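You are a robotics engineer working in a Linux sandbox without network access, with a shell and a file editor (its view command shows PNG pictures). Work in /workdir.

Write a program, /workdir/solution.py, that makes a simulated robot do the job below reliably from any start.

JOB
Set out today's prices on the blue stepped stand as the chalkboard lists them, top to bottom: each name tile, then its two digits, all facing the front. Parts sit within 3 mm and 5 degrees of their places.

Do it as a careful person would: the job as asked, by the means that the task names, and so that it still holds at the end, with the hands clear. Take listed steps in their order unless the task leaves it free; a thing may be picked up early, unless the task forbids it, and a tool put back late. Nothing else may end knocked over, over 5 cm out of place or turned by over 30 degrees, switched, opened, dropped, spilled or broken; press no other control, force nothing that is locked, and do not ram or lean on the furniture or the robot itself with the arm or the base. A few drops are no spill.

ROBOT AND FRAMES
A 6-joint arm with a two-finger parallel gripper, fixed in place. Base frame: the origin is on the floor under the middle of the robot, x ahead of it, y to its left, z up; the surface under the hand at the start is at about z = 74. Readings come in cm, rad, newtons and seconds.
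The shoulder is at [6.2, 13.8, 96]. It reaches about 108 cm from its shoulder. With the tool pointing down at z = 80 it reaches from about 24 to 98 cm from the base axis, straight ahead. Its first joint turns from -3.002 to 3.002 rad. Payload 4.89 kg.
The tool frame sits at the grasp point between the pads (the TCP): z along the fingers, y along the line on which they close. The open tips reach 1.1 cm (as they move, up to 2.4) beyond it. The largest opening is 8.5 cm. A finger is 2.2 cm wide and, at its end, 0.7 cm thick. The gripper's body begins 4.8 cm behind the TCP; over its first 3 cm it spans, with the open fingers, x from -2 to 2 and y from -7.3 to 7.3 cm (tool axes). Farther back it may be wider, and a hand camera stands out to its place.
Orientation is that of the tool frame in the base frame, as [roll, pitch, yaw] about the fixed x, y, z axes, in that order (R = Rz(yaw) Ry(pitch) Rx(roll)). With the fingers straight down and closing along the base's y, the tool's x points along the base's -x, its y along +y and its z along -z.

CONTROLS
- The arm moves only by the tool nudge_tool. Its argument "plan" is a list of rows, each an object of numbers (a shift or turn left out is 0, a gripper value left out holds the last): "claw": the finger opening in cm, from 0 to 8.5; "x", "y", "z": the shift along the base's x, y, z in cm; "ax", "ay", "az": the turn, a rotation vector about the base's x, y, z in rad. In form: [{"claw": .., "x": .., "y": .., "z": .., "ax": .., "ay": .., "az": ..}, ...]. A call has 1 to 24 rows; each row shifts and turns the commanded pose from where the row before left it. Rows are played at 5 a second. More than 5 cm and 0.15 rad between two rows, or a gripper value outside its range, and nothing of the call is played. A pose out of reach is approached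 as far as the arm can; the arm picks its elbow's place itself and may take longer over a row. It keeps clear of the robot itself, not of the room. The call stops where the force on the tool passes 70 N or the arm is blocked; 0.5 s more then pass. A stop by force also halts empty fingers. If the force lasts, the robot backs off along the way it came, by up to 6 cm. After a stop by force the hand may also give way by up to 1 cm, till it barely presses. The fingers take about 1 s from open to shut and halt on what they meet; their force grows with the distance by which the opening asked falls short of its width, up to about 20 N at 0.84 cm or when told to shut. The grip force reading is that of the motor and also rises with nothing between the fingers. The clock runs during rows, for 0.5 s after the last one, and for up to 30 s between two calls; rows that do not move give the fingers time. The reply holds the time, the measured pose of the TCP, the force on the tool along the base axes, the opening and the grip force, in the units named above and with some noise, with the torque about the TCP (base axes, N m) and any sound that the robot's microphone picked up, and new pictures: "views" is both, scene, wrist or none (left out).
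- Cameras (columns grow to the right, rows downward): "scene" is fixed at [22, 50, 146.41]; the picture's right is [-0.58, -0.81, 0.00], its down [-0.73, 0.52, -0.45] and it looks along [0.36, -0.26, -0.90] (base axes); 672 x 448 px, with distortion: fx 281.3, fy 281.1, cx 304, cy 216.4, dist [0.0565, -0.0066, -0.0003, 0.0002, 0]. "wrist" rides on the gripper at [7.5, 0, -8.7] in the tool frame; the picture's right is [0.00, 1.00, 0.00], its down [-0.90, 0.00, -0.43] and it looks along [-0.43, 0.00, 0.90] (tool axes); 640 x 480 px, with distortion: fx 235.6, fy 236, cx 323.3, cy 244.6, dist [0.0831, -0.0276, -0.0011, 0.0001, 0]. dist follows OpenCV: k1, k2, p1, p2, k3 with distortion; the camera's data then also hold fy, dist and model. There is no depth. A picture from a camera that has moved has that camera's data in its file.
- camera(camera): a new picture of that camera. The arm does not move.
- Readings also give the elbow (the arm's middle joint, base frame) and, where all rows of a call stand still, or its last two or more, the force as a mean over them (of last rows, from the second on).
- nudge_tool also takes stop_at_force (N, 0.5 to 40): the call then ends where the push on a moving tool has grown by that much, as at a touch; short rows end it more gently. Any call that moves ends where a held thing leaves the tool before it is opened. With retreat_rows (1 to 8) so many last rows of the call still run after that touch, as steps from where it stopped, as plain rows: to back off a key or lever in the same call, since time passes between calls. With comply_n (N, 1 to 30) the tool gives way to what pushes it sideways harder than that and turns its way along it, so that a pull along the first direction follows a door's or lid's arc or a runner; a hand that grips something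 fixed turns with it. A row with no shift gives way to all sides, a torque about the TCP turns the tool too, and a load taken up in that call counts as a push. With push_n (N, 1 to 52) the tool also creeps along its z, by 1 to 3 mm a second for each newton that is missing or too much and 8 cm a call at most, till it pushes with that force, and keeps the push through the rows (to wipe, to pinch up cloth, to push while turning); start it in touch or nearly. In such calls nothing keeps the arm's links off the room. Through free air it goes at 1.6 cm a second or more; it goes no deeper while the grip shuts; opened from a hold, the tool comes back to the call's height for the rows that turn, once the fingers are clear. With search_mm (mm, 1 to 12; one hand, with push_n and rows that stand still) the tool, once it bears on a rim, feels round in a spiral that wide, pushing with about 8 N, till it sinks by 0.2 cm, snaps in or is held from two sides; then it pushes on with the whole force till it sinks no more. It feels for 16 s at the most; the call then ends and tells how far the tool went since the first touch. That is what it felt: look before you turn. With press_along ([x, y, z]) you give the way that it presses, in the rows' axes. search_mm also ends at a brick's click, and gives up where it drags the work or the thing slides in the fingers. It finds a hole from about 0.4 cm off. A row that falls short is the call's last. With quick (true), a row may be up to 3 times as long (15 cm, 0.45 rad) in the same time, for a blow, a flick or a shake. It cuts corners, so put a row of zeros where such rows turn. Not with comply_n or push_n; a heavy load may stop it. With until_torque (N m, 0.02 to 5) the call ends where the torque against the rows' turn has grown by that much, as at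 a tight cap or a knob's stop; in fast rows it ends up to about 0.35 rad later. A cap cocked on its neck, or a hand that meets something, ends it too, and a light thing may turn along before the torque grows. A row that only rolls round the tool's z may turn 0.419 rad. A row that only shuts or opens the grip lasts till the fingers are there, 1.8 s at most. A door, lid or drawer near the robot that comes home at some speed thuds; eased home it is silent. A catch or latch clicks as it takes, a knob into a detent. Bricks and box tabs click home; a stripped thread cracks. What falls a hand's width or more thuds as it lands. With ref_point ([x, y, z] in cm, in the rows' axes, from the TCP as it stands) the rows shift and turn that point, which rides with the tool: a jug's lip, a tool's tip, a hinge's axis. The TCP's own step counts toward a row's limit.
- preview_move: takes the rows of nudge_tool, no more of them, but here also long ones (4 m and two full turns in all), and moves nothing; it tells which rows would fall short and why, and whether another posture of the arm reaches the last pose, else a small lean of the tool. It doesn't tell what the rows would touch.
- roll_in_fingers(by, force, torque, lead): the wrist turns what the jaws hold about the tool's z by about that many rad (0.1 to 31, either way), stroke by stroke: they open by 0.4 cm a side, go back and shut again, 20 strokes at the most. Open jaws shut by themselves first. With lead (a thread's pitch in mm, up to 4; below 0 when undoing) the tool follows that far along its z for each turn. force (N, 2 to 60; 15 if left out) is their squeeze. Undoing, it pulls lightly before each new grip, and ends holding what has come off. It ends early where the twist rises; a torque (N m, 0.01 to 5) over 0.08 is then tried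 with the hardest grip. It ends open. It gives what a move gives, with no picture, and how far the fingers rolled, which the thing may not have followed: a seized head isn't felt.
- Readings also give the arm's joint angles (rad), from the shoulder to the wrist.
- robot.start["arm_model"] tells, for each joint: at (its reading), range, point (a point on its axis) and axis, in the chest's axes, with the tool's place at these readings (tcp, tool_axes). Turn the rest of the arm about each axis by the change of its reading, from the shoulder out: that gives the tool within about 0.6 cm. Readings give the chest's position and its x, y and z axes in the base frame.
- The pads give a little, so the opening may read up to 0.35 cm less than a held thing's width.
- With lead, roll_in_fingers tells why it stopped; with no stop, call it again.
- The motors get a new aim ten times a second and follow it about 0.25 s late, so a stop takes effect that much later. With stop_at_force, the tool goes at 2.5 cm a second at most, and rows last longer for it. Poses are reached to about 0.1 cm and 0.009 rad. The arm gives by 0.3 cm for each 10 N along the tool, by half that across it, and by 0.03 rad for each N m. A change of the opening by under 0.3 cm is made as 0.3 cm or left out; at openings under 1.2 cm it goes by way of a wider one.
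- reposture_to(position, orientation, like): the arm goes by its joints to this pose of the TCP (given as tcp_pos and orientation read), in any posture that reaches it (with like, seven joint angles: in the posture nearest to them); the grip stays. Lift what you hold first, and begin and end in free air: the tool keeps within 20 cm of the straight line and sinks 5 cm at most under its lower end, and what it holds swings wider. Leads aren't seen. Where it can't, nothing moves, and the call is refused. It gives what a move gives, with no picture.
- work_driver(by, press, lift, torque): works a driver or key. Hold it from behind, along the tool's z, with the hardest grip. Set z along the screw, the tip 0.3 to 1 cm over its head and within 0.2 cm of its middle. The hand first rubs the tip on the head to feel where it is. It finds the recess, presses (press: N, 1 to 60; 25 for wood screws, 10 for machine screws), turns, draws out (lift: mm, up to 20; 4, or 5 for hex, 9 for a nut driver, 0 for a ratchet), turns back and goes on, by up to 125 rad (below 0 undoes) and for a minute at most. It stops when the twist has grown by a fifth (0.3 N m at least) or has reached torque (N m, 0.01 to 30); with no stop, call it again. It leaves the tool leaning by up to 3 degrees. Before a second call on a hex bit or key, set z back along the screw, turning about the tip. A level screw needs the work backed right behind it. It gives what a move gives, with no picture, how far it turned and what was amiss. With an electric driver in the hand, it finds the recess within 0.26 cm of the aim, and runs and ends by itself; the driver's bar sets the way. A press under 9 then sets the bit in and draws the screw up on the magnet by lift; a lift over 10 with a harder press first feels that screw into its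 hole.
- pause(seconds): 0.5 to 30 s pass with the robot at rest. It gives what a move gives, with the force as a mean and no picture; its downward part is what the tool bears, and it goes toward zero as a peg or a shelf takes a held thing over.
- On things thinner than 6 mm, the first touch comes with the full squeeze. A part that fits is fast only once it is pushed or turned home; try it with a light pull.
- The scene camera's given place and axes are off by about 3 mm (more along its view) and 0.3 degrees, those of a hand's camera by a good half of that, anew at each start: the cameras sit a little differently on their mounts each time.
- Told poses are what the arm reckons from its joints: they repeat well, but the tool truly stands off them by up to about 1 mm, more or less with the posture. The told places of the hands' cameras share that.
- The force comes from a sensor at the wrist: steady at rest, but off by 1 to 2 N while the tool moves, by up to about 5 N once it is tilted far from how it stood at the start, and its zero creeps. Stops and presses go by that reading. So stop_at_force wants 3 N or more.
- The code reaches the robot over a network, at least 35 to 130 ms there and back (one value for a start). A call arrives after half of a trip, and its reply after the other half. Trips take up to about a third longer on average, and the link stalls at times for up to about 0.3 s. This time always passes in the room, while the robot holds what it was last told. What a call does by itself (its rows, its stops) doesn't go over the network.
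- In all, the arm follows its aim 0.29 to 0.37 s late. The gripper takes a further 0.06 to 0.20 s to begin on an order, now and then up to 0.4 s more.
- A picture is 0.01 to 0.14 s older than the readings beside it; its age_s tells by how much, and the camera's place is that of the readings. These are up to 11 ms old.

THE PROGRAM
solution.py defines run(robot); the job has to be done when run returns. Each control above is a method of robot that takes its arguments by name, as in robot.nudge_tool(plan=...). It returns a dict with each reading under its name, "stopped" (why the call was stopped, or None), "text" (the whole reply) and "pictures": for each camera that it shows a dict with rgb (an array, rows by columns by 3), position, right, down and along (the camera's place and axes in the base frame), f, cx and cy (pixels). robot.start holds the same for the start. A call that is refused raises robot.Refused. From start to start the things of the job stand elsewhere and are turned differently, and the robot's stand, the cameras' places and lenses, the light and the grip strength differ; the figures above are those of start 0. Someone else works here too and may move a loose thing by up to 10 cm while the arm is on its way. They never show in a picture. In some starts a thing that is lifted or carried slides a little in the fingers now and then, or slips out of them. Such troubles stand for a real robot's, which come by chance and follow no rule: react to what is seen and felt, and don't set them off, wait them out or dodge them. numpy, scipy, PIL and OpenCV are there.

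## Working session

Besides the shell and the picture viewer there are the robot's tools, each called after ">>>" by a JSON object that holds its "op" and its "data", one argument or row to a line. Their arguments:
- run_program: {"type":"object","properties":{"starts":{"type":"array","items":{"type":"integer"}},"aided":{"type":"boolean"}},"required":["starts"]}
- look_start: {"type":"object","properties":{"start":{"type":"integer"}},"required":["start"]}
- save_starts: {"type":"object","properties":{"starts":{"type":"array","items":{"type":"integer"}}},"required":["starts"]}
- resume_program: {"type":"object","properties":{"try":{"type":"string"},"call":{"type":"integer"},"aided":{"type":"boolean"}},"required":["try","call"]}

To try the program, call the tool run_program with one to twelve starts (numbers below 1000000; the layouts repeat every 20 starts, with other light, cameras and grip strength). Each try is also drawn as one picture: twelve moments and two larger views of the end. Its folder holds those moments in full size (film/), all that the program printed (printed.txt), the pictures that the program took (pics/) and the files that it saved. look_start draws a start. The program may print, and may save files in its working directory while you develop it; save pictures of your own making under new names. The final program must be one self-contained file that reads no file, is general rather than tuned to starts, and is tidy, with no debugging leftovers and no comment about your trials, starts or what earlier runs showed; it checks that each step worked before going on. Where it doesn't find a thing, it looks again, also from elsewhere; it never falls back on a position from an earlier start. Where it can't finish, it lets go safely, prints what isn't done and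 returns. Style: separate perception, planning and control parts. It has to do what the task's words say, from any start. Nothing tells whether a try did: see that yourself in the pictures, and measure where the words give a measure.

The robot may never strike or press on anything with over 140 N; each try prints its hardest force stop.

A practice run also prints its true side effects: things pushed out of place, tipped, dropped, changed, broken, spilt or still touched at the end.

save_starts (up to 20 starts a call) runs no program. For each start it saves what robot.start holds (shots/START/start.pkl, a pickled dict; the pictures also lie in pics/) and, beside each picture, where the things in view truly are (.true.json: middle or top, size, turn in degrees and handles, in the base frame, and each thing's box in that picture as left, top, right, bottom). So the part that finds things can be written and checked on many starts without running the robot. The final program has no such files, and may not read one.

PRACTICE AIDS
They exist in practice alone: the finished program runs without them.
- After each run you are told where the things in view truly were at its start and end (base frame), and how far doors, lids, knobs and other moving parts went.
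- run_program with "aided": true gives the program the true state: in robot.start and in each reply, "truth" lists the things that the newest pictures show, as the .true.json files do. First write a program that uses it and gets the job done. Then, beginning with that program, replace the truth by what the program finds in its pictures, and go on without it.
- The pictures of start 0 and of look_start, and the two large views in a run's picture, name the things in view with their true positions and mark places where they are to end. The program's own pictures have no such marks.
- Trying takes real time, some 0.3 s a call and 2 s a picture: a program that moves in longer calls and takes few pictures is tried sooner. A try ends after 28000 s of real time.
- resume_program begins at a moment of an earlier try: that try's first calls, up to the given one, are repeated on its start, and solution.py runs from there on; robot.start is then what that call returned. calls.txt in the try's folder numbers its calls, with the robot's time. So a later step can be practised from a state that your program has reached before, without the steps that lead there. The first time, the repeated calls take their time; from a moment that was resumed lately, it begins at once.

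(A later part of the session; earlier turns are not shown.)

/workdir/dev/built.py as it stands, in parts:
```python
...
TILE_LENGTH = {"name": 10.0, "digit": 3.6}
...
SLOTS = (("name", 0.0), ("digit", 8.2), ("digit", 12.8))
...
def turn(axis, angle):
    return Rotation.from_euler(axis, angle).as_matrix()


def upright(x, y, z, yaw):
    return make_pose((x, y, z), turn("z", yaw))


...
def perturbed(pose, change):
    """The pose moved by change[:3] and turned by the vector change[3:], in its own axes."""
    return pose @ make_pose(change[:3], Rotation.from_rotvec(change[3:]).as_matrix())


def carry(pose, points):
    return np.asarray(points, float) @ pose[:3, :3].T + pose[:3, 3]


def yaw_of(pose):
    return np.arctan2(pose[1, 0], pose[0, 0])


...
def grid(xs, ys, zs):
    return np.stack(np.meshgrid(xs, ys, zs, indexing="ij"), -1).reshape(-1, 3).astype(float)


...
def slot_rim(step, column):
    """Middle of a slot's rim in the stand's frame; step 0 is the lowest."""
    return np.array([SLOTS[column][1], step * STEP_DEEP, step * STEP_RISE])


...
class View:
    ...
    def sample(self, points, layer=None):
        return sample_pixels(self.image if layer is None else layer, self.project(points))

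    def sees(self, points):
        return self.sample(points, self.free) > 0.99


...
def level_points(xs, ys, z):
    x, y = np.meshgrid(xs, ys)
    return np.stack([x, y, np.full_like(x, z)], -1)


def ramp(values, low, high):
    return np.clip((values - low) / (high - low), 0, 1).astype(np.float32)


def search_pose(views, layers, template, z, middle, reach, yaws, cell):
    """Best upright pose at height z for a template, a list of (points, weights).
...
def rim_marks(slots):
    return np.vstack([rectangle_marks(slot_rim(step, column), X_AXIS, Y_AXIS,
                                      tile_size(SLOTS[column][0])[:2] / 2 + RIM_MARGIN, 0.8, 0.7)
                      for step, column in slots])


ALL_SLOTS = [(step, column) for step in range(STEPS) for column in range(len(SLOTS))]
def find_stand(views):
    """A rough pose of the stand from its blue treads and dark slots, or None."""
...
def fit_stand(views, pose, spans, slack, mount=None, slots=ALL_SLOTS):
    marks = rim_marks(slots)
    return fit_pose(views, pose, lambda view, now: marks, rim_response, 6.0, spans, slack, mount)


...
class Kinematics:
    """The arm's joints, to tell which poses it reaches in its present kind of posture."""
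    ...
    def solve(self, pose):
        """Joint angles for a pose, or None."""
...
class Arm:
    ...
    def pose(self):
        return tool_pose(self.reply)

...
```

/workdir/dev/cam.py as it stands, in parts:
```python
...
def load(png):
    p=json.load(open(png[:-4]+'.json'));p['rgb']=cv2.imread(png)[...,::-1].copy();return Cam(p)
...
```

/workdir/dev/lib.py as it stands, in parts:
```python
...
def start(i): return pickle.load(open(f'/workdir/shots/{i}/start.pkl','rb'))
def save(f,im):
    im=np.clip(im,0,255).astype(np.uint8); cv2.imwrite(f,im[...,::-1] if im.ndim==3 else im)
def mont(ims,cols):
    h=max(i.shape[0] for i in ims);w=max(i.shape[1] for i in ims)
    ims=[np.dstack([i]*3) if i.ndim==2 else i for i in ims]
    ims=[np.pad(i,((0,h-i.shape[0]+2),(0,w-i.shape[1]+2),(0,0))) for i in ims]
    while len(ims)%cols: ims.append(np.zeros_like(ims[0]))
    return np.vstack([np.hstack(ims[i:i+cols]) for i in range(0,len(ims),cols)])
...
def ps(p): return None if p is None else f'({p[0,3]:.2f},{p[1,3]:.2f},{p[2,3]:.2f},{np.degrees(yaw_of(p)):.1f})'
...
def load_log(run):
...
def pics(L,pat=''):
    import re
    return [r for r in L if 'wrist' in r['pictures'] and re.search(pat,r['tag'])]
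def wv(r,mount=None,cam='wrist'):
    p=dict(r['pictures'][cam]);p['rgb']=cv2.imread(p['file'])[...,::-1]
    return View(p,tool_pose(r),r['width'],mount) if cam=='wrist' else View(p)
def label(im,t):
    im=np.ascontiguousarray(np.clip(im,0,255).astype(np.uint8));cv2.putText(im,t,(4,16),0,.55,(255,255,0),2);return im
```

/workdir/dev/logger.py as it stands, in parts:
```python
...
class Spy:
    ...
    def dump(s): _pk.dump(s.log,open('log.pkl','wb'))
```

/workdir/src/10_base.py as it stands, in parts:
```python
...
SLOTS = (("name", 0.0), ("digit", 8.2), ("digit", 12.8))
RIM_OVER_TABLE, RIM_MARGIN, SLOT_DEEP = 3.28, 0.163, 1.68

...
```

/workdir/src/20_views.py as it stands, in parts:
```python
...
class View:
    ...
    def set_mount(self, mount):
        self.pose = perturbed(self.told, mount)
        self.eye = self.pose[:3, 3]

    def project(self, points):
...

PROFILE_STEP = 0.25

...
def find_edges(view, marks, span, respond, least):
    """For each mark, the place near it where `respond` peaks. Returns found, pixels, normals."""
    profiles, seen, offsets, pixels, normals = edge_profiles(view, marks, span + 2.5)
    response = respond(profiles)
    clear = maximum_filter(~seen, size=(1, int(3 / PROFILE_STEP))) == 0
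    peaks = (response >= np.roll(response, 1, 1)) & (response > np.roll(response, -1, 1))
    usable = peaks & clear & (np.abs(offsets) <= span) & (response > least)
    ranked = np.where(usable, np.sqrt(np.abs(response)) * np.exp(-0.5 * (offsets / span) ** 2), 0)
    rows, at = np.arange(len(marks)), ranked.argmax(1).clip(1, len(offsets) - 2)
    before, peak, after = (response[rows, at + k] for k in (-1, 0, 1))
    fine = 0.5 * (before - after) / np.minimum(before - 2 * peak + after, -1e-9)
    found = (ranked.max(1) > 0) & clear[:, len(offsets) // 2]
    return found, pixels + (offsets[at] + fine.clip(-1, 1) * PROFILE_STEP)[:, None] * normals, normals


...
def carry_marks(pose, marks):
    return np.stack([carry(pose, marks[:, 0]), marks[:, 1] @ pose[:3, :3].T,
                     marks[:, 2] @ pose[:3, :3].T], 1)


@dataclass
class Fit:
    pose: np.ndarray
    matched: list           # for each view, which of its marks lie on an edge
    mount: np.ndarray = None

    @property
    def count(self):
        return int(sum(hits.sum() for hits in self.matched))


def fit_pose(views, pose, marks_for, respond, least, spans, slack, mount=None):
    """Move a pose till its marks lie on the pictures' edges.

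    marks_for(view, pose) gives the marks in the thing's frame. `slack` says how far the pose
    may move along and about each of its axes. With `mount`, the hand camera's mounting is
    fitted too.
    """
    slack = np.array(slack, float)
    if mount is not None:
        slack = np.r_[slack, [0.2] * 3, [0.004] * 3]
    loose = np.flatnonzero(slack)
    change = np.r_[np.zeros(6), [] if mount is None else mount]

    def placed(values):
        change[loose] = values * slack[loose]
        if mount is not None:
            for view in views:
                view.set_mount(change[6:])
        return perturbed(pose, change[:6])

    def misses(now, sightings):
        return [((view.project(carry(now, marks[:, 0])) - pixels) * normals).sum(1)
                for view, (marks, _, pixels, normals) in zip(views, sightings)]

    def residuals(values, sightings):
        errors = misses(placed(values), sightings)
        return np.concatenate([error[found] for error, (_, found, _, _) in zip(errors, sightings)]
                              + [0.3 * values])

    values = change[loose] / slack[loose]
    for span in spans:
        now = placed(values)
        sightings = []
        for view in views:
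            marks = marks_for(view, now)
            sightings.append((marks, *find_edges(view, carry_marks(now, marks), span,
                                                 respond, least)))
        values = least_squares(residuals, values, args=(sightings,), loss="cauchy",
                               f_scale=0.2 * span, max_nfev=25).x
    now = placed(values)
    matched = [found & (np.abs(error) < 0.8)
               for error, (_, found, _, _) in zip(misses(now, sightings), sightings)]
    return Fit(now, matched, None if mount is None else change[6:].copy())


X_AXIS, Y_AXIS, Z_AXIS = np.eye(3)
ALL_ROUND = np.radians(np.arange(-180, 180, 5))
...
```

View /workdir/dev/m.png

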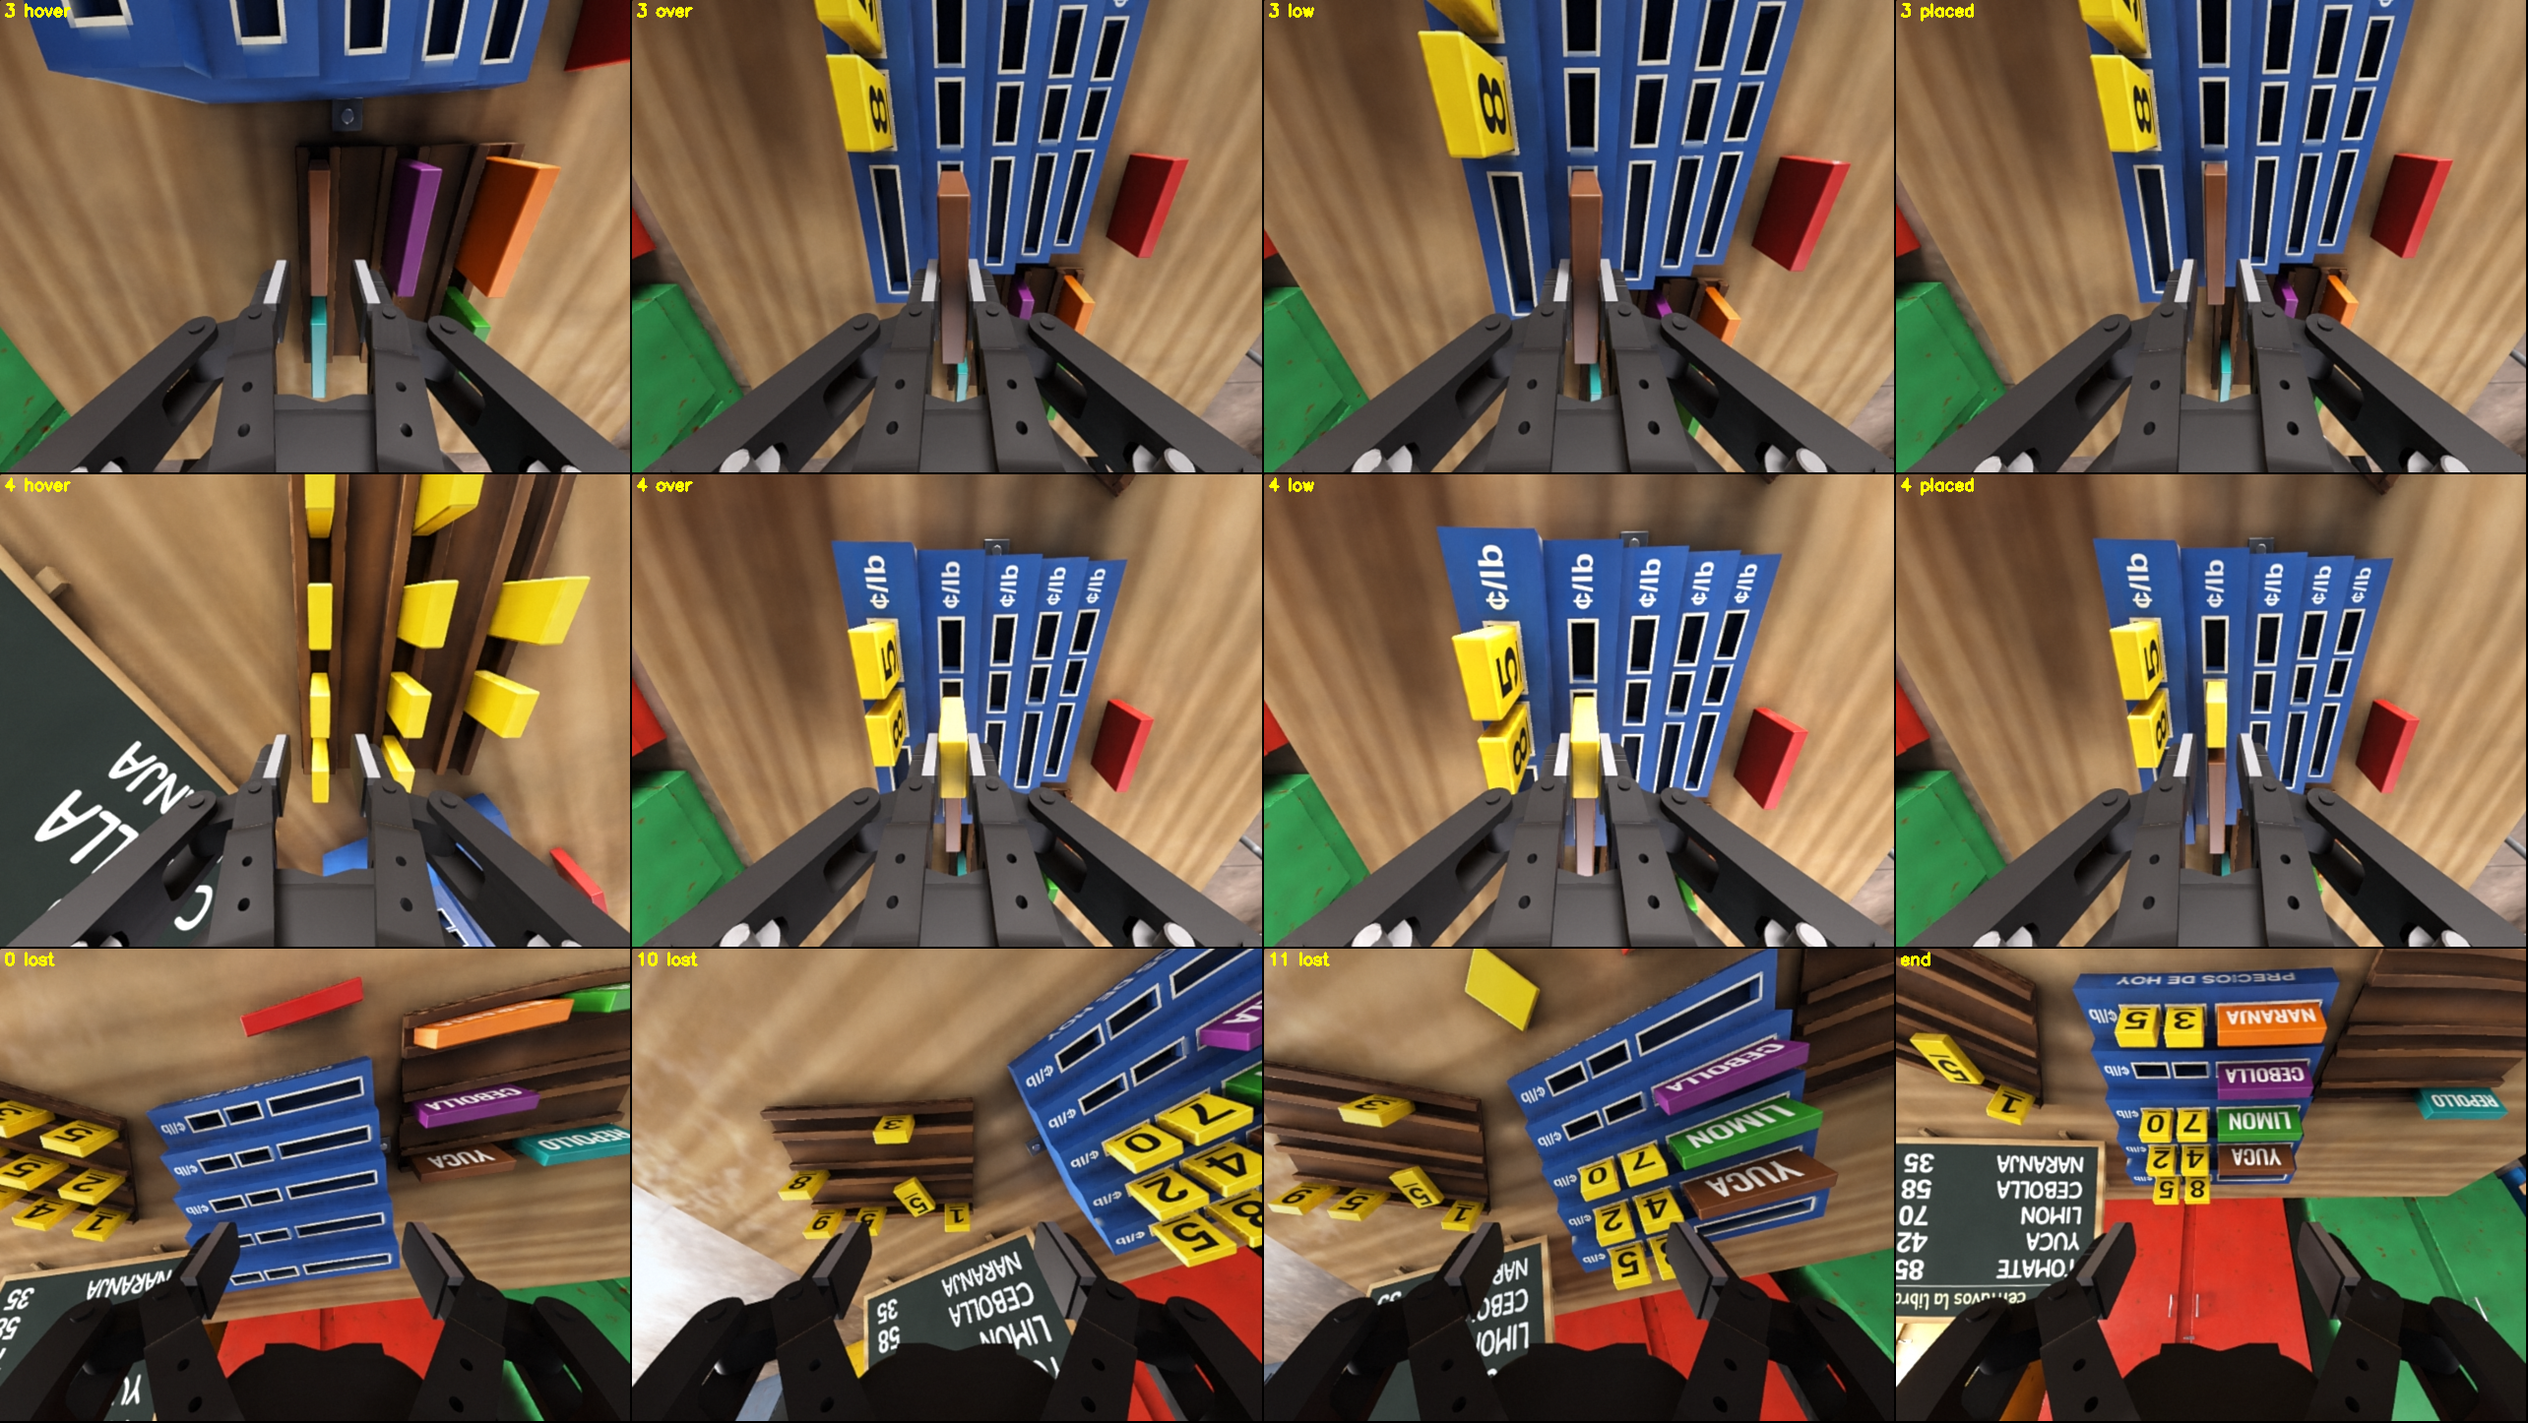

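```bash
cd /workdir && cat > dev/t4.py <<'E'
from lib import *
ims=[]
for i in range(20):
    s=start(i); im=s['pictures']['scene']['rgb']
    ims.append(label(cv2.resize(im,None,fx=.6,fy=.6,interpolation=cv2.INTER_AREA),str(i)))
save('dev/m.png',mont(ims,5))
s=start(0);K=Kinematics(s);print(K.points,K.axes,K.rest,K.low,K.high,K.rest_tool)
for i in range(20):
    s=start(i);K=Kinematics(s);print(i,K.points[1],s['tcp_pos'],sorted({t['name'] for t in s['truth'] if 'tile' not in t['name']}))
E
python3 dev/t4.py | cut -c1-200
```

```text
[[  6.      0.021  95.99 ]
 [  6.167  13.821  95.99 ]
 [ -1.4     0.81  137.84 ]
 [ 37.72    0.328 135.39 ]
 [ 37.877  13.028 135.39 ]
 [ 47.877  12.91  125.38 ]] [[ 0.     0.     1.   ]
 [ 0.012  1.     0.   ]
 [ 0.012  1.     0.   ]
 [-0.012 -1.     0.   ]
 [-1.     0.012  0.   ]
 [-0.    -0.    -1.   ]] [-0.013 -0.175  1.809  1.633  1.571 -0.011] [-2.967 -1.658  0.035 -1.152 -2.967 -3.054] [2.967 1.955 2.862 4.765 2.967 3.054] [[ -1.      0.002  -0.     47.88 ]
 [  0.002   1.     -0.001  12.87 ]
 [ -0.     -0.001  -1.    111.19 ]
 [  0.      0.      0.      1.   ]]Traceback (most recent call last):
  File "/workdir/dev/t4.py", line 9, in <module>
    s=start(i);K=Kinematics(s);print(i,K.points[1],s['tcp_pos'],sorted({t['name'] for t in s['truth'] if 'tile' not in t['name']}))
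                                                                                           ~^^^^^^^^^
KeyError: 'truth'
```

View /workdir/dev/m.png

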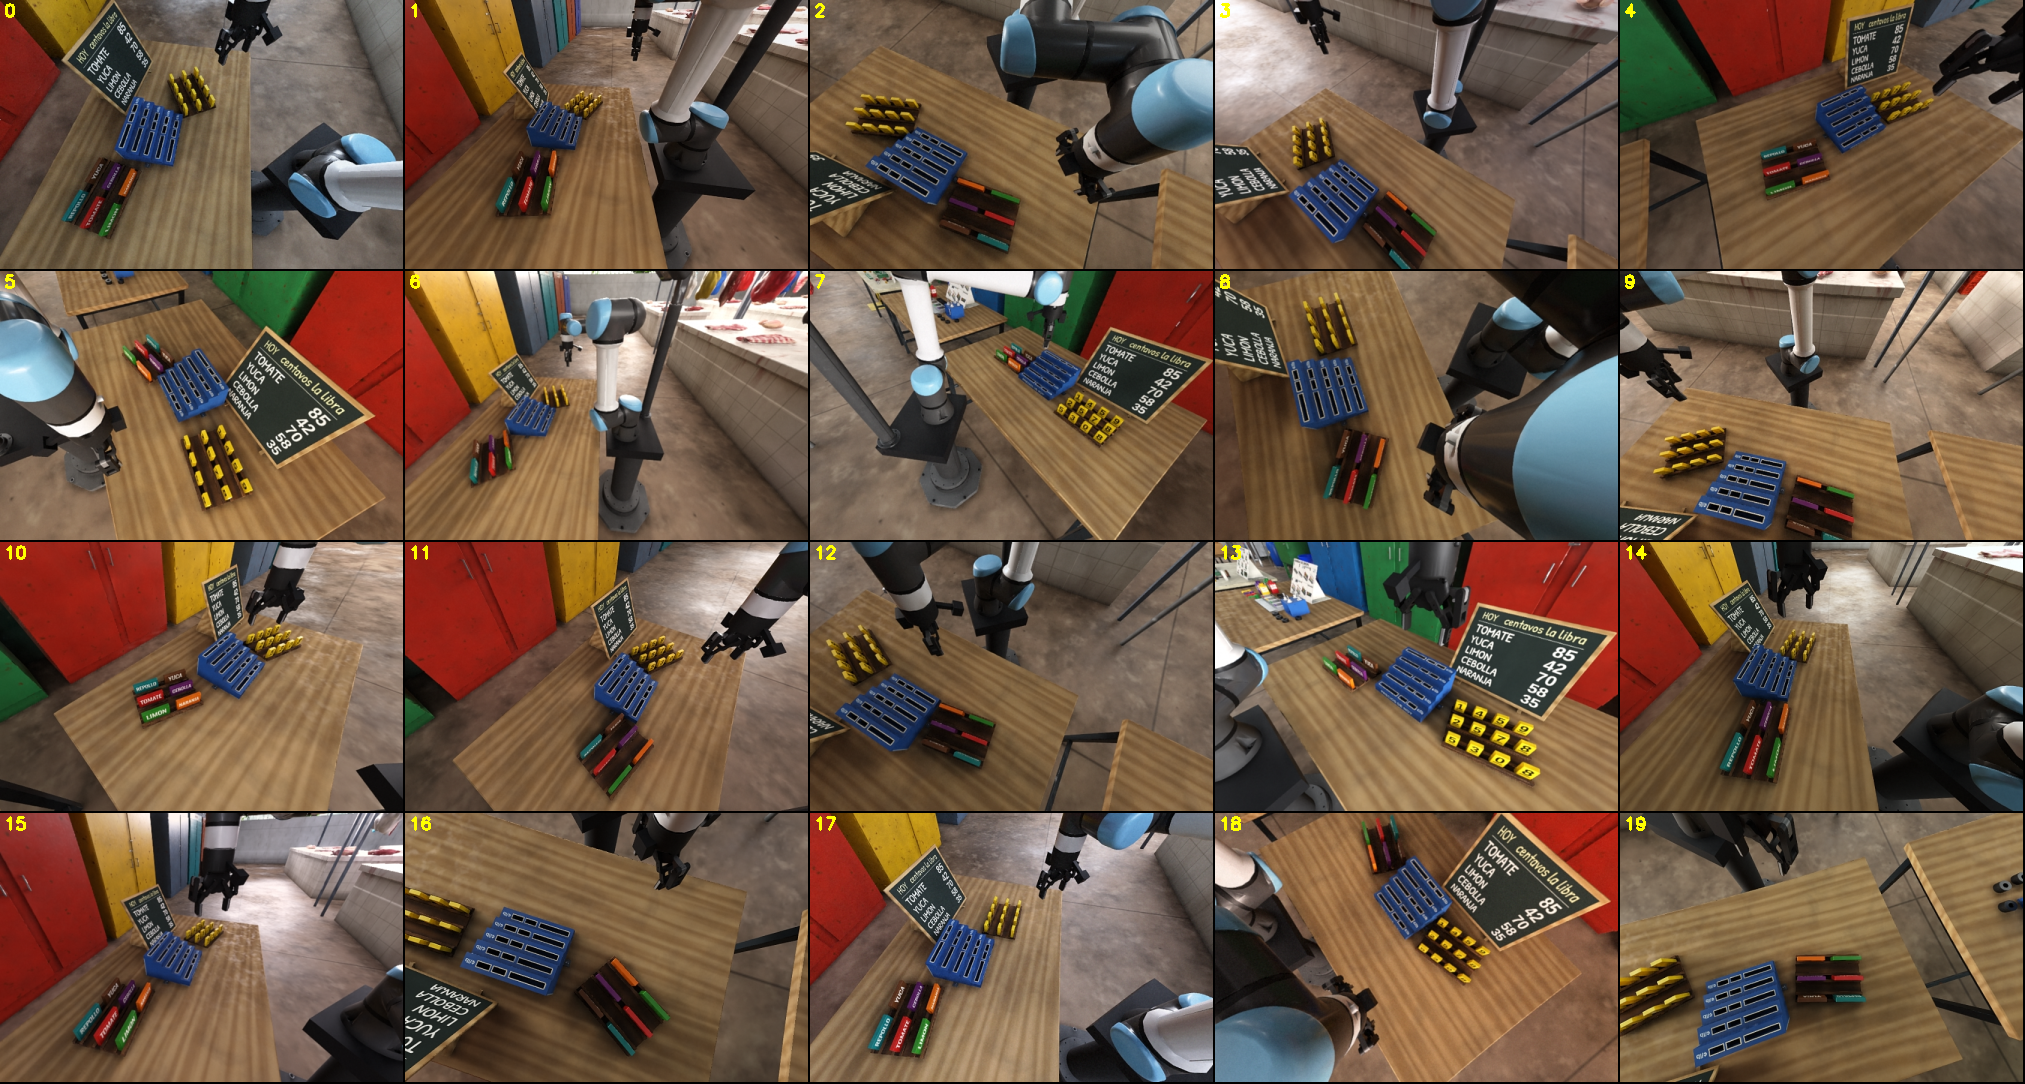

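```bash
cd /workdir && cat > dev/t5.py <<'E'
from lib import *
import time
RUNS=['006_start0','006_start11']+[f'008_start{i}' for i in range(1,7)]
def rimness(image):
    low=image.min(2)
    return ramp(low-cv2.GaussianBlur(cv2.erode(low,np.ones((7,7))),(0,0),1),20,70)
for run in RUNS:
    L=load_log(run)
    r=L[0];V=[wv(r,cam='scene'),wv(r)]
    t=time.time();p0=find_stand(V);t0=time.time()-t
    S=[wv(r) for r in pics(L,'^stand')]
    t=time.time()
    marks=rim_marks(ALL_SLOTS)
    rim=marks[::2,0]
    ends=marks[np.abs(marks[:,1,1])>.5][:,0]
    inner=np.vstack([slot_rim(s,c)+grid([-1,0,1],[0],[0])*(TILE_LENGTH[SLOTS[c][0]]/2-.5) for s,c in ALL_SLOTS])
    tmpl=[(rim,1.),(ends,1.),(inner,-1.)]
    sc,p=search_pose(S,[rimness(v.image) for v in S],tmpl,77.28,p0[:2,3],5,yaw_of(p0)+np.radians(np.arange(-6,6.1,1)),.2)
    t1=time.time()-t;t=time.time()
    f=fit_stand(S,p,(6,4,2.5,2),(1,1,0,0,0,.05),np.zeros(6))
    vis=sum(v.sees(carry(f.pose,marks[:,0])).sum() for v in S)
    print(run,ps(p0),round(sc,2),ps(p),ps(f.pose),f.count,vis,f.mount,round(t0,1),round(t1,1),round(time.time()-t,1))
    pickle.dump((f.pose,f.mount),open(f'dev/stand_{run}.pkl','wb'))
E
python3 dev/t5.py
```

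```text
006_start0 (44.80,39.60,77.28,-44.0) 1.08 (45.00,39.80,77.28,-45.0) (45.16,39.72,77.28,-45.2) 782 835 [-0.163  0.273 -0.136 -0.     0.     0.   ] 0.3 0.2 0.1
006_start11 (55.20,36.20,77.28,-45.0) 1.37 (55.60,36.20,77.28,-45.0) (55.59,36.76,77.28,-48.0) 793 841 [ 0.313  0.218 -0.351 -0.001 -0.026  0.045] 0.3 0.2 0.1
008_start1 (55.20,-8.80,77.28,-90.0) 1.1 (55.00,-8.60,77.28,-90.0) (55.07,-8.69,77.28,-90.5) 796 838 [-0.113  0.134 -0.277 -0.005 -0.002  0.009] 0.2 0.2 0.1
008_start2 (48.40,37.20,77.28,-44.0) 1.47 (48.60,36.20,77.28,-45.0) (48.63,36.21,77.28,-44.9) 834 848 [ 0.063  0.051 -0.279 -0.003  0.001  0.   ] 0.3 0.2 0.1
008_start3 (51.80,33.80,77.28,-46.0) 0.89 (52.40,32.40,77.28,-45.0) (52.20,32.68,77.28,-45.2) 809 845 [-0.102  0.439 -0.17   0.001  0.001  0.004] 0.2 0.2 0.1
008_start4 (55.00,36.60,77.28,-45.0) 1.45 (55.60,36.20,77.28,-45.0) (55.69,36.25,77.28,-45.1) 812 842 [-0.159 -0.047 -0.11  -0.007  0.001 -0.001] 0.2 0.2 0.1
008_start5 (55.20,-15.40,77.28,-90.0) 1.51 (55.00,-13.80,77.28,-90.0) (55.02,-13.78,77.28,-90.4) 794 827 [-0.163  0.025 -0.287 -0.003 -0.     0.003] 0.2 0.2 0.1
008_start6 (55.00,-6.80,77.28,-90.0) 0.88 (54.80,-4.40,77.28,-90.0) (54.98,-3.87,77.28,-89.9) 733 791 [-0.005  0.574 -0.132  0.003  0.002 -0.   ] 0.2 0.2 0.1
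```

```bash
cd /workdir && python3 - <<'E'
import re
s=open('src/20_views.py').read()
a=s.index('def fit_pose('); b=s.index('X_AXIS, Y_AXIS')
new='''def fit_pose(views, pose, marks_for, respond, least, spans, slack, mount=None):
    """Move a pose till its marks lie on the pictures' edges.

    marks_for(view, pose) gives the marks in the thing's frame. `slack` says how far the pose
    may move along and about each of its axes. With `mount`, the hand camera's mounting is
    fitted too.
    """
    slack = np.r_[slack, [] if mount is None else MOUNT_SLACK]
    loose = np.flatnonzero(slack)
    change = np.r_[np.zeros(6), [] if mount is None else mount]

    def placed(values):
        change[loose] = values * slack[loose]
        if mount is not None:
            for view in views:
                view.set_mount(change[6:])
        return perturbed(pose, change[:6])

    def misses(values):
        now = placed(values)
        return np.concatenate([((view.project(carry(now, marks[:, 0])) - pixels) * normals).sum(1)
                               for view, marks, (_, pixels, normals) in zip(views, sets, edges)])

    values = change[loose] / slack[loose]
    for span in spans:
        now = placed(values)
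        sets = [marks_for(view, now) for view in views]
        edges = [find_edges(view, carry_marks(now, marks), span, respond, least)
                 for view, marks in zip(views, sets)]
        found = np.concatenate([edge[0] for edge in edges])
        errors = misses(values)
        slopes = np.array([misses(values + 0.01 * way) - errors for way in np.eye(len(loose))]).T * 100
        step = np.zeros(len(loose))
        for scale in span * np.array([0.8, 0.5, 0.3, 0.2, 0.2, 0.2]):
            trust = (found == 1) / (1 + ((errors + slopes @ step) / scale) ** 2) ** 2
            weighted = slopes.T * trust / EDGE_NOISE ** 2
            step = -np.linalg.solve(weighted @ slopes + np.eye(len(loose)), weighted @ errors + values)
        values = values + step
    matched = (found == 1) & (np.abs(misses(values)) < 0.8)
    return Fit(placed(values), int(matched.sum()), int((found >= 0).sum()),
               None if mount is None else change[6:].copy())


'''
s=s[:a]+new+s[b:]
a=s.index('@dataclass\nclass Fit'); b=s.index('def fit_pose(')
s=s[:a]+'''@dataclass
class Fit:
    pose: np.ndarray
    matched: int            # marks that lie on an edge
    seen: int               # marks in sight
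    mount: np.ndarray = None

    @property
    def share(self):
        return self.matched / max(self.seen, 1)


'''+s[b:]
s=s.replace("PROFILE_STEP = 0.25","PROFILE_STEP, EDGE_NOISE = 0.25, 1.0\nMOUNT_SLACK = [0.2] * 3 + [0.004] * 3")
s=s.replace("found = (ranked.max(1) > 0) & clear[:, len(offsets) // 2]","found = np.where(clear[:, len(offsets) // 2], ranked.max(1) > 0, -1)")
open('src/20_views.py','w').write(s)
E
cat > dev/t6.py <<'E'
from lib import *
RUNS=['006_start0','006_start11']+[f'008_start{i}' for i in range(1,7)]
for run in RUNS:
    L=load_log(run)
    p,m=pickle.load(open(f'dev/stand_{run}.pkl','rb'))
    p=upright(*p[:3,3],np.radians(45*round(np.degrees(yaw_of(p))/45)))
    if run=='006_start11': p[:2,3]=55.68,36.26
    S=[wv(r) for r in pics(L,'^stand|survey|board|rack|^[012] (over|hover)')]
    f=fit_stand(S,p,(6,4,2.5,2,2),(1,1,1,0,0,.05),np.zeros(6))
    f2=fit_stand(S,f.pose,(2,2),(1,1,1,.01,.01,.05),f.mount)
    print(run,ps(f.pose),f.matched,f.seen,f.mount[:3],f.mount[3:]*1000,ps(f2.pose),f2.pose[2,:2]*1000)
E
python3 dev/t6.py
```

```text
006_start0 (45.17,39.71,77.02,-45.1) 2959 3200 [-0.142  0.113  0.081] [-1.11  -0.704 -0.653] (45.17,39.71,77.02,-45.1) [-0.154 -0.446]
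006_start11 (55.66,36.22,77.01,-45.0) 2759 3028 [ 0.017  0.078 -0.185] [0.369 0.915 1.659] (55.65,36.22,77.02,-45.0) [-1.068 -1.126]
008_start1 (55.00,-8.78,77.00,-90.0) 3050 3318 [-0.163  0.106 -0.072] [0.634 3.162 1.527] (55.00,-8.78,77.01,-89.9) [-0.61  -0.945]
008_start2 (48.63,36.22,77.04,-45.0) 3127 3285 [ 0.105 -0.032 -0.108] [-0.771 -0.365  1.148] (48.62,36.22,77.05,-45.0) [-0.631 -1.253]
008_start3 (52.20,32.64,76.99,-45.0) 2808 2919 [-0.104  0.134  0.093] [-5.027  1.943  1.885] (52.20,32.64,76.99,-45.0) [ 0.098 -0.804]
008_start4 (55.69,36.24,77.03,-45.0) 3131 3338 [-0.127 -0.128  0.066] [-4.103  0.808 -2.453] (55.69,36.24,77.04,-45.0) [-0.645  0.244]
008_start5 (54.96,-13.83,76.94,-90.1) 3236 3431 [-0.137 -0.075 -0.03 ] [ 0.333  0.886 -1.833] (54.96,-13.83,76.96,-90.0) [-0.982 -2.085]
008_start6 (55.01,-3.84,77.01,-90.1) 2847 3089 [0.053 0.312 0.079] [-1.618 -1.172  2.036] (55.01,-3.84,77.01,-90.1) [-0.883 -0.064]
```

```bash
cd /workdir && sed -i 's/RIM_OVER_TABLE, RIM_MARGIN, SLOT_DEEP = 3.28, 0.163, 1.68/RIM_OVER_TABLE, RIM_MARGIN, SLOT_DEEP = 3.0, 0.163, 1.4/' src/10_base.py && cat > dev/t6.py <<'E'
from lib import *
RUNS=['006_start0','006_start11']+[f'008_start{i}' for i in range(1,7)]
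for run in RUNS:
    L=load_log(run)
    p,m=pickle.load(open(f'dev/stand_{run}.pkl','rb'))
    p=upright(*p[:2,3],77.0,np.radians(45*round(np.degrees(yaw_of(p))/45)))
    if run=='006_start11': p[:2,3]=55.68,36.26
    S=[wv(r) for r in pics(L,'^stand|survey|board|rack|^[012] (over|hover)')]
    f=fit_stand(S,p,(6,4,2.5,2,2),(1,1,0,0,0,.05),np.zeros(6))
    pickle.dump((f.pose,f.mount),open(f'dev/stand_{run}.pkl','wb'))
    g=fit_stand(S[:6],perturbed(p,[.2,.2,0,0,0,.01]),(6,4,2.5,2),(1,1,0,0,0,.05),np.zeros(6))
    print(run,ps(f.pose),f.mount[:3],f.mount[3:]*1000,ps(g.pose),g.mount[:3],g.mount[3:]*1000,round(g.share,2))
    for v in S: v.set_mount(f.mount)
    out={}
    for c in range(3):
        for v in S[3:6]+S[-5:]:
            mk=rim_marks([(s,c) for s in range(5)]);w=carry_marks(f.pose,mk)
            fo,px,n=find_edges(v,w,2,rim_response,6)
            e=((px-v.project(w[:,0]))*n).sum(1)/(((v.project(w[:,0]+.1*w[:,2])-v.project(w[:,0]))*n).sum(1)*10)
            for k,ee,ff in zip(mk,e,fo):
                if ff==1: out.setdefault((c,*k[2,:2].astype(int).tolist()),[]).append(ee)
    print('    ',{k:round(float(np.median(v))*10,2) for k,v in sorted(out.items())})
run='006_start0';L=load_log(run);p,m=pickle.load(open(f'dev/stand_{run}.pkl','rb'))
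T={}
for r in L:
    for t in r.get('truth',[]):
        if 'tile' not in t['name']: T[t['name']]=t
print(T)
E
python3 dev/t6.py | cut -c1-900
```

```text
006_start0 (45.17,39.71,77.00,-45.1) [-0.145  0.106  0.095] [-0.963 -0.598 -0.671] (45.17,39.71,77.00,-45.1) [-0.131  0.09   0.084] [-1.342 -0.789 -0.682] 0.98
     {(0, -1, 0): 0.08, (0, 0, -1): -0.13, (0, 0, 1): -0.09, (0, 1, 0): -0.11, (1, -1, 0): -0.09, (1, 0, -1): -0.06, (1, 0, 1): -0.11, (1, 1, 0): -0.05, (2, -1, 0): 0.06, (2, 0, -1): -0.11, (2, 0, 1): -0.16, (2, 1, 0): -0.08}
006_start11 (55.66,36.22,77.00,-45.0) [ 0.016  0.072 -0.18 ] [0.499 0.953 1.635] (55.68,36.23,77.00,-45.0) [ 0.047  0.092 -0.189] [0.409 0.225 1.773] 0.96
     {(0, -1, 0): 0.29, (0, 0, -1): 0.13, (0, 0, 1): 0.08, (0, 1, 0): 0.04, (1, -1, 0): -0.06, (1, 0, -1): 0.11, (1, 0, 1): 0.08, (1, 1, 0): 0.02, (2, -1, 0): 0.12, (2, 0, -1): 0.13, (2, 0, 1): 0.1, (2, 1, 0): 0.09}
008_start1 (55.00,-8.78,77.00,-90.0) [-0.162  0.107 -0.077] [0.564 3.124 1.53 ] (55.00,-8.78,77.00,-89.9) [-0.121  0.106 -0.123] [0.204 1.869 1.274] 0.94
     {(0, -1, 0): 0.17, (0, 0, -1): 0.06, (0, 0, 1): 0.01, (0, 1, 0): -0.1, (1, -1, 0): -0.06, (1, 0, -1): 0.06, (1, 0, 1): 0.0, (1, 1, 0): -0.06, (2, -1, 0): 0.06, (2, 0, -1): -0.02, (2, 0, 1): 0.01, (2, 1, 0): 0.04}
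008_start2 (48.62,36.22,77.00,-45.0) [ 0.101 -0.044 -0.086] [-0.311 -0.234  1.088] (48.63,36.22,77.00,-45.0) [ 0.118 -0.041 -0.12 ] [-0.558 -0.923  1.29 ] 0.93
     {(0, -1, 0): 0.08, (0, 0, -1): 0.04, (0, 0, 1): 0.0, (0, 1, 0): -0.02, (1, -1, 0): -0.09, (1, 0, -1): 0.03, (1, 0, 1): 0.03, (1, 1, 0): 0.04, (2, -1, 0): 0.09, (2, 0, -1): 0.04, (2, 0, 1): 0.03, (2, 1, 0): 0.02}
008_start3 (52.20,32.65,77.00,-45.0) [-0.103  0.137  0.084] [-5.191  1.899  1.905] (52.21,32.64,77.00,-45.0) [-0.105  0.138  0.074] [-5.291  2.235  1.582] 0.97
     {(0, -1, 0): 0.1, (0, 0, -1): -0.06, (0, 0, 1): -0.01, (0, 1, 0): -0.13, (1, -1, 0): -0.03, (1, 0, -1): -0.06, (1, 0, 1): 0.02, (1, 1, 0): -0.11, (2, -1, 0): 0.04, (2, 0, -1): -0.01, (2, 0, 1): 0.05, (2, 1, 0): -0.03}
008_start4 (55.69,36.23,77.00,-45.0) [-0.124 -0.144  0.093] [-3.936  0.688 -2.46 ] (55.69,36.23,77.00,-45.0) [-0.127 -0.136  0.094] [-3.8    0.936 -2.459] 0.97
     {(0, -1, 0): 0.25, (0, 0, -1): -0.05, (0, 0, 1): -0.06, (0, 1, 0): -0.12, (1, -1, 0): -0.13, (1, 0, -1): -0.05, (1, 0, 1): -0.07, (1, 1, 0): -0.02, (2, -1, 0): -0.12, (2, 0, -1): -0.07, (2, 0, 1): -0.05, (2, 1, 0): -0.14}
008_start5 (54.96,-13.83,77.00,-90.1) [-0.127 -0.064 -0.075] [-0.497  0.584 -1.71 ] (54.98,-13.83,77.00,-90.1) [-0.152 -0.059 -0.068] [-0.45   1.021 -1.175] 0.98
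     {(0, -1, 0): 0.28, (0, 0, -1): 0.11, (0, 0, 1): 0.02, (0, 1, 0): -0.05, (1, -1, 0): 0.08, (1, 0, -1): -0.01, (1, 0, 1): 0.1, (1, 1, 0): -0.13, (2, -1, 0): 0.16, (2, 0, -1): -0.06, (2, 0, 1): 0.08, (2, 1, 0): -0.04}
008_start6 (55.01,-3.84,77.00,-90.1) [0.053 0.315 0.083] [-1.442 -1.148  1.993] (55.01,-3.83,77.00,-90.1) [0.051 0.308 0.051] [-1.874 -1.05   2.184] 0.96
     {(0, -1, 0): 0.18, (0, 0, -1): 0.11, (0, 0, 1): 0.11, (0, 1, 0): 0.05, (1, -1, 0): -0.01, (1, 0, -1): 0.09, (1, 0, 1): 0.16, (1, 1, 0): 0.07, (2, -1, 0): 0.2, (2, 0, -1): 0.12, (2, 0, 1): 0.21, (2, 1, 0): 0.08}
{'chalkboard': {'name': 'chalkboard', 'centre': [91.8, 38.0, 89.4], 'size': [38.4, 20.2, 30.7], 'yaw': -51.0, 'tilt': 0, 'foot_top_z': [74.0, 104.7]}}/workdir/dev/t6.py:19: RuntimeWarning: invalid value encountered in divide
  e=((px-v.project(w[:,0]))*n).sum(1)/(((v.project(w[:,0]+.1*w[:,2])-v.project(w[:,0]))*n).sum(1)*10)
```

```bash
cd /workdir && cat >> dev/lib.py <<'E'
RUNS=['006_start0','006_start11']+[f'008_start{i}' for i in range(1,7)]
def stand_of(run): return pickle.load(open(f'/workdir/dev/stand_{run}.pkl','rb'))
def tpose(t): return upright(*t['centre'],np.radians(t['yaw']))
def truth0(L):
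    """first sighting of each tile in its rack"""
    T=[]
    for r in pics(L,'start|survey|stand|board|rack'):
        for t in r['truth']:
            if 'tile' in t['name'] and not any(np.allclose(t['centre'],k['centre'],atol=.5) for k in T): T.append(t)
    return T
def rack_of(T,kind):
    T=[t for t in T if ('name' in t['name'])==(kind=='name')]
    c=np.mean([t['centre'] for t in T],0);y=np.radians(T[0]['yaw'])
    P=np.array([t['centre'] for t in T])-c
    loc=P@turn('z',y);ideal=np.c_[np.round(loc[:,0]/3.3)*3.3,np.round(loc[:,1]/7)*7]
    y+=np.arctan2((ideal[:,0]*loc[:,1]-ideal[:,1]*loc[:,0]).sum(),(ideal*loc[:,:2]).sum())
    return upright(c[0],c[1],74,y)
E
cat > dev/t7.py <<'E'
from lib import *
run='008_start1';L=load_log(run);p,m=stand_of(run);T=truth0(L)
ims=[]
for kind,tags in (('digit',['14 hover','11 hover']),('name',['12 hover','9 hover'])):
    R=rack_of(T,kind)
    print(kind,np.array([carry(np.linalg.inv(R),t['centre']) for t in T if ('name' in t['name'])==(kind=='name')])[:,:2].round(1).tolist())
    for tag in tags:
        v=wv(pics(L,'^'+tag)[0],m)
        xs=np.arange(-16,16,.04);ys=np.arange(11,-11,-.04)
        im=np.ascontiguousarray(np.clip(255*(v.sample(carry(R,level_points(xs,ys,1.6)))/255)**.6,0,255).astype(np.uint8))
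        for y in range(-10,11): cv2.line(im,(0,int((11-y)*25)),(20,int((11-y)*25)),(0,255,255));cv2.putText(im,str(y),(22,int((11-y)*25)+4),0,.4,(0,255,255))
        for x in range(-15,16): cv2.line(im,(int((16+x)*25),0),(int((16+x)*25),20),(0,255,255));cv2.putText(im,str(x),(int((16+x)*25)-8,32),0,.35,(0,255,255))
        ims.append(im)
save('dev/m.png',mont(ims,2))
E
python3 dev/t7.py
```

```text
digit [[-5.8, -6.1], [0.8, -6.3], [7.3, -6.6], [13.9, -6.8], [-5.5, 1.0], [1.0, 0.7], [7.6, 0.4], [14.2, 0.2], [1.3, 7.7], [7.9, 7.4], [4.3, 0.6], [-56.2, -7.3], [-5.3, 7.9], [14.5, 7.2]]
name [[-6.5, -7.0], [6.4, -7.0], [-6.5, -0.0], [6.5, -0.0], [6.5, 7.0], [-6.5, 7.0]]
```

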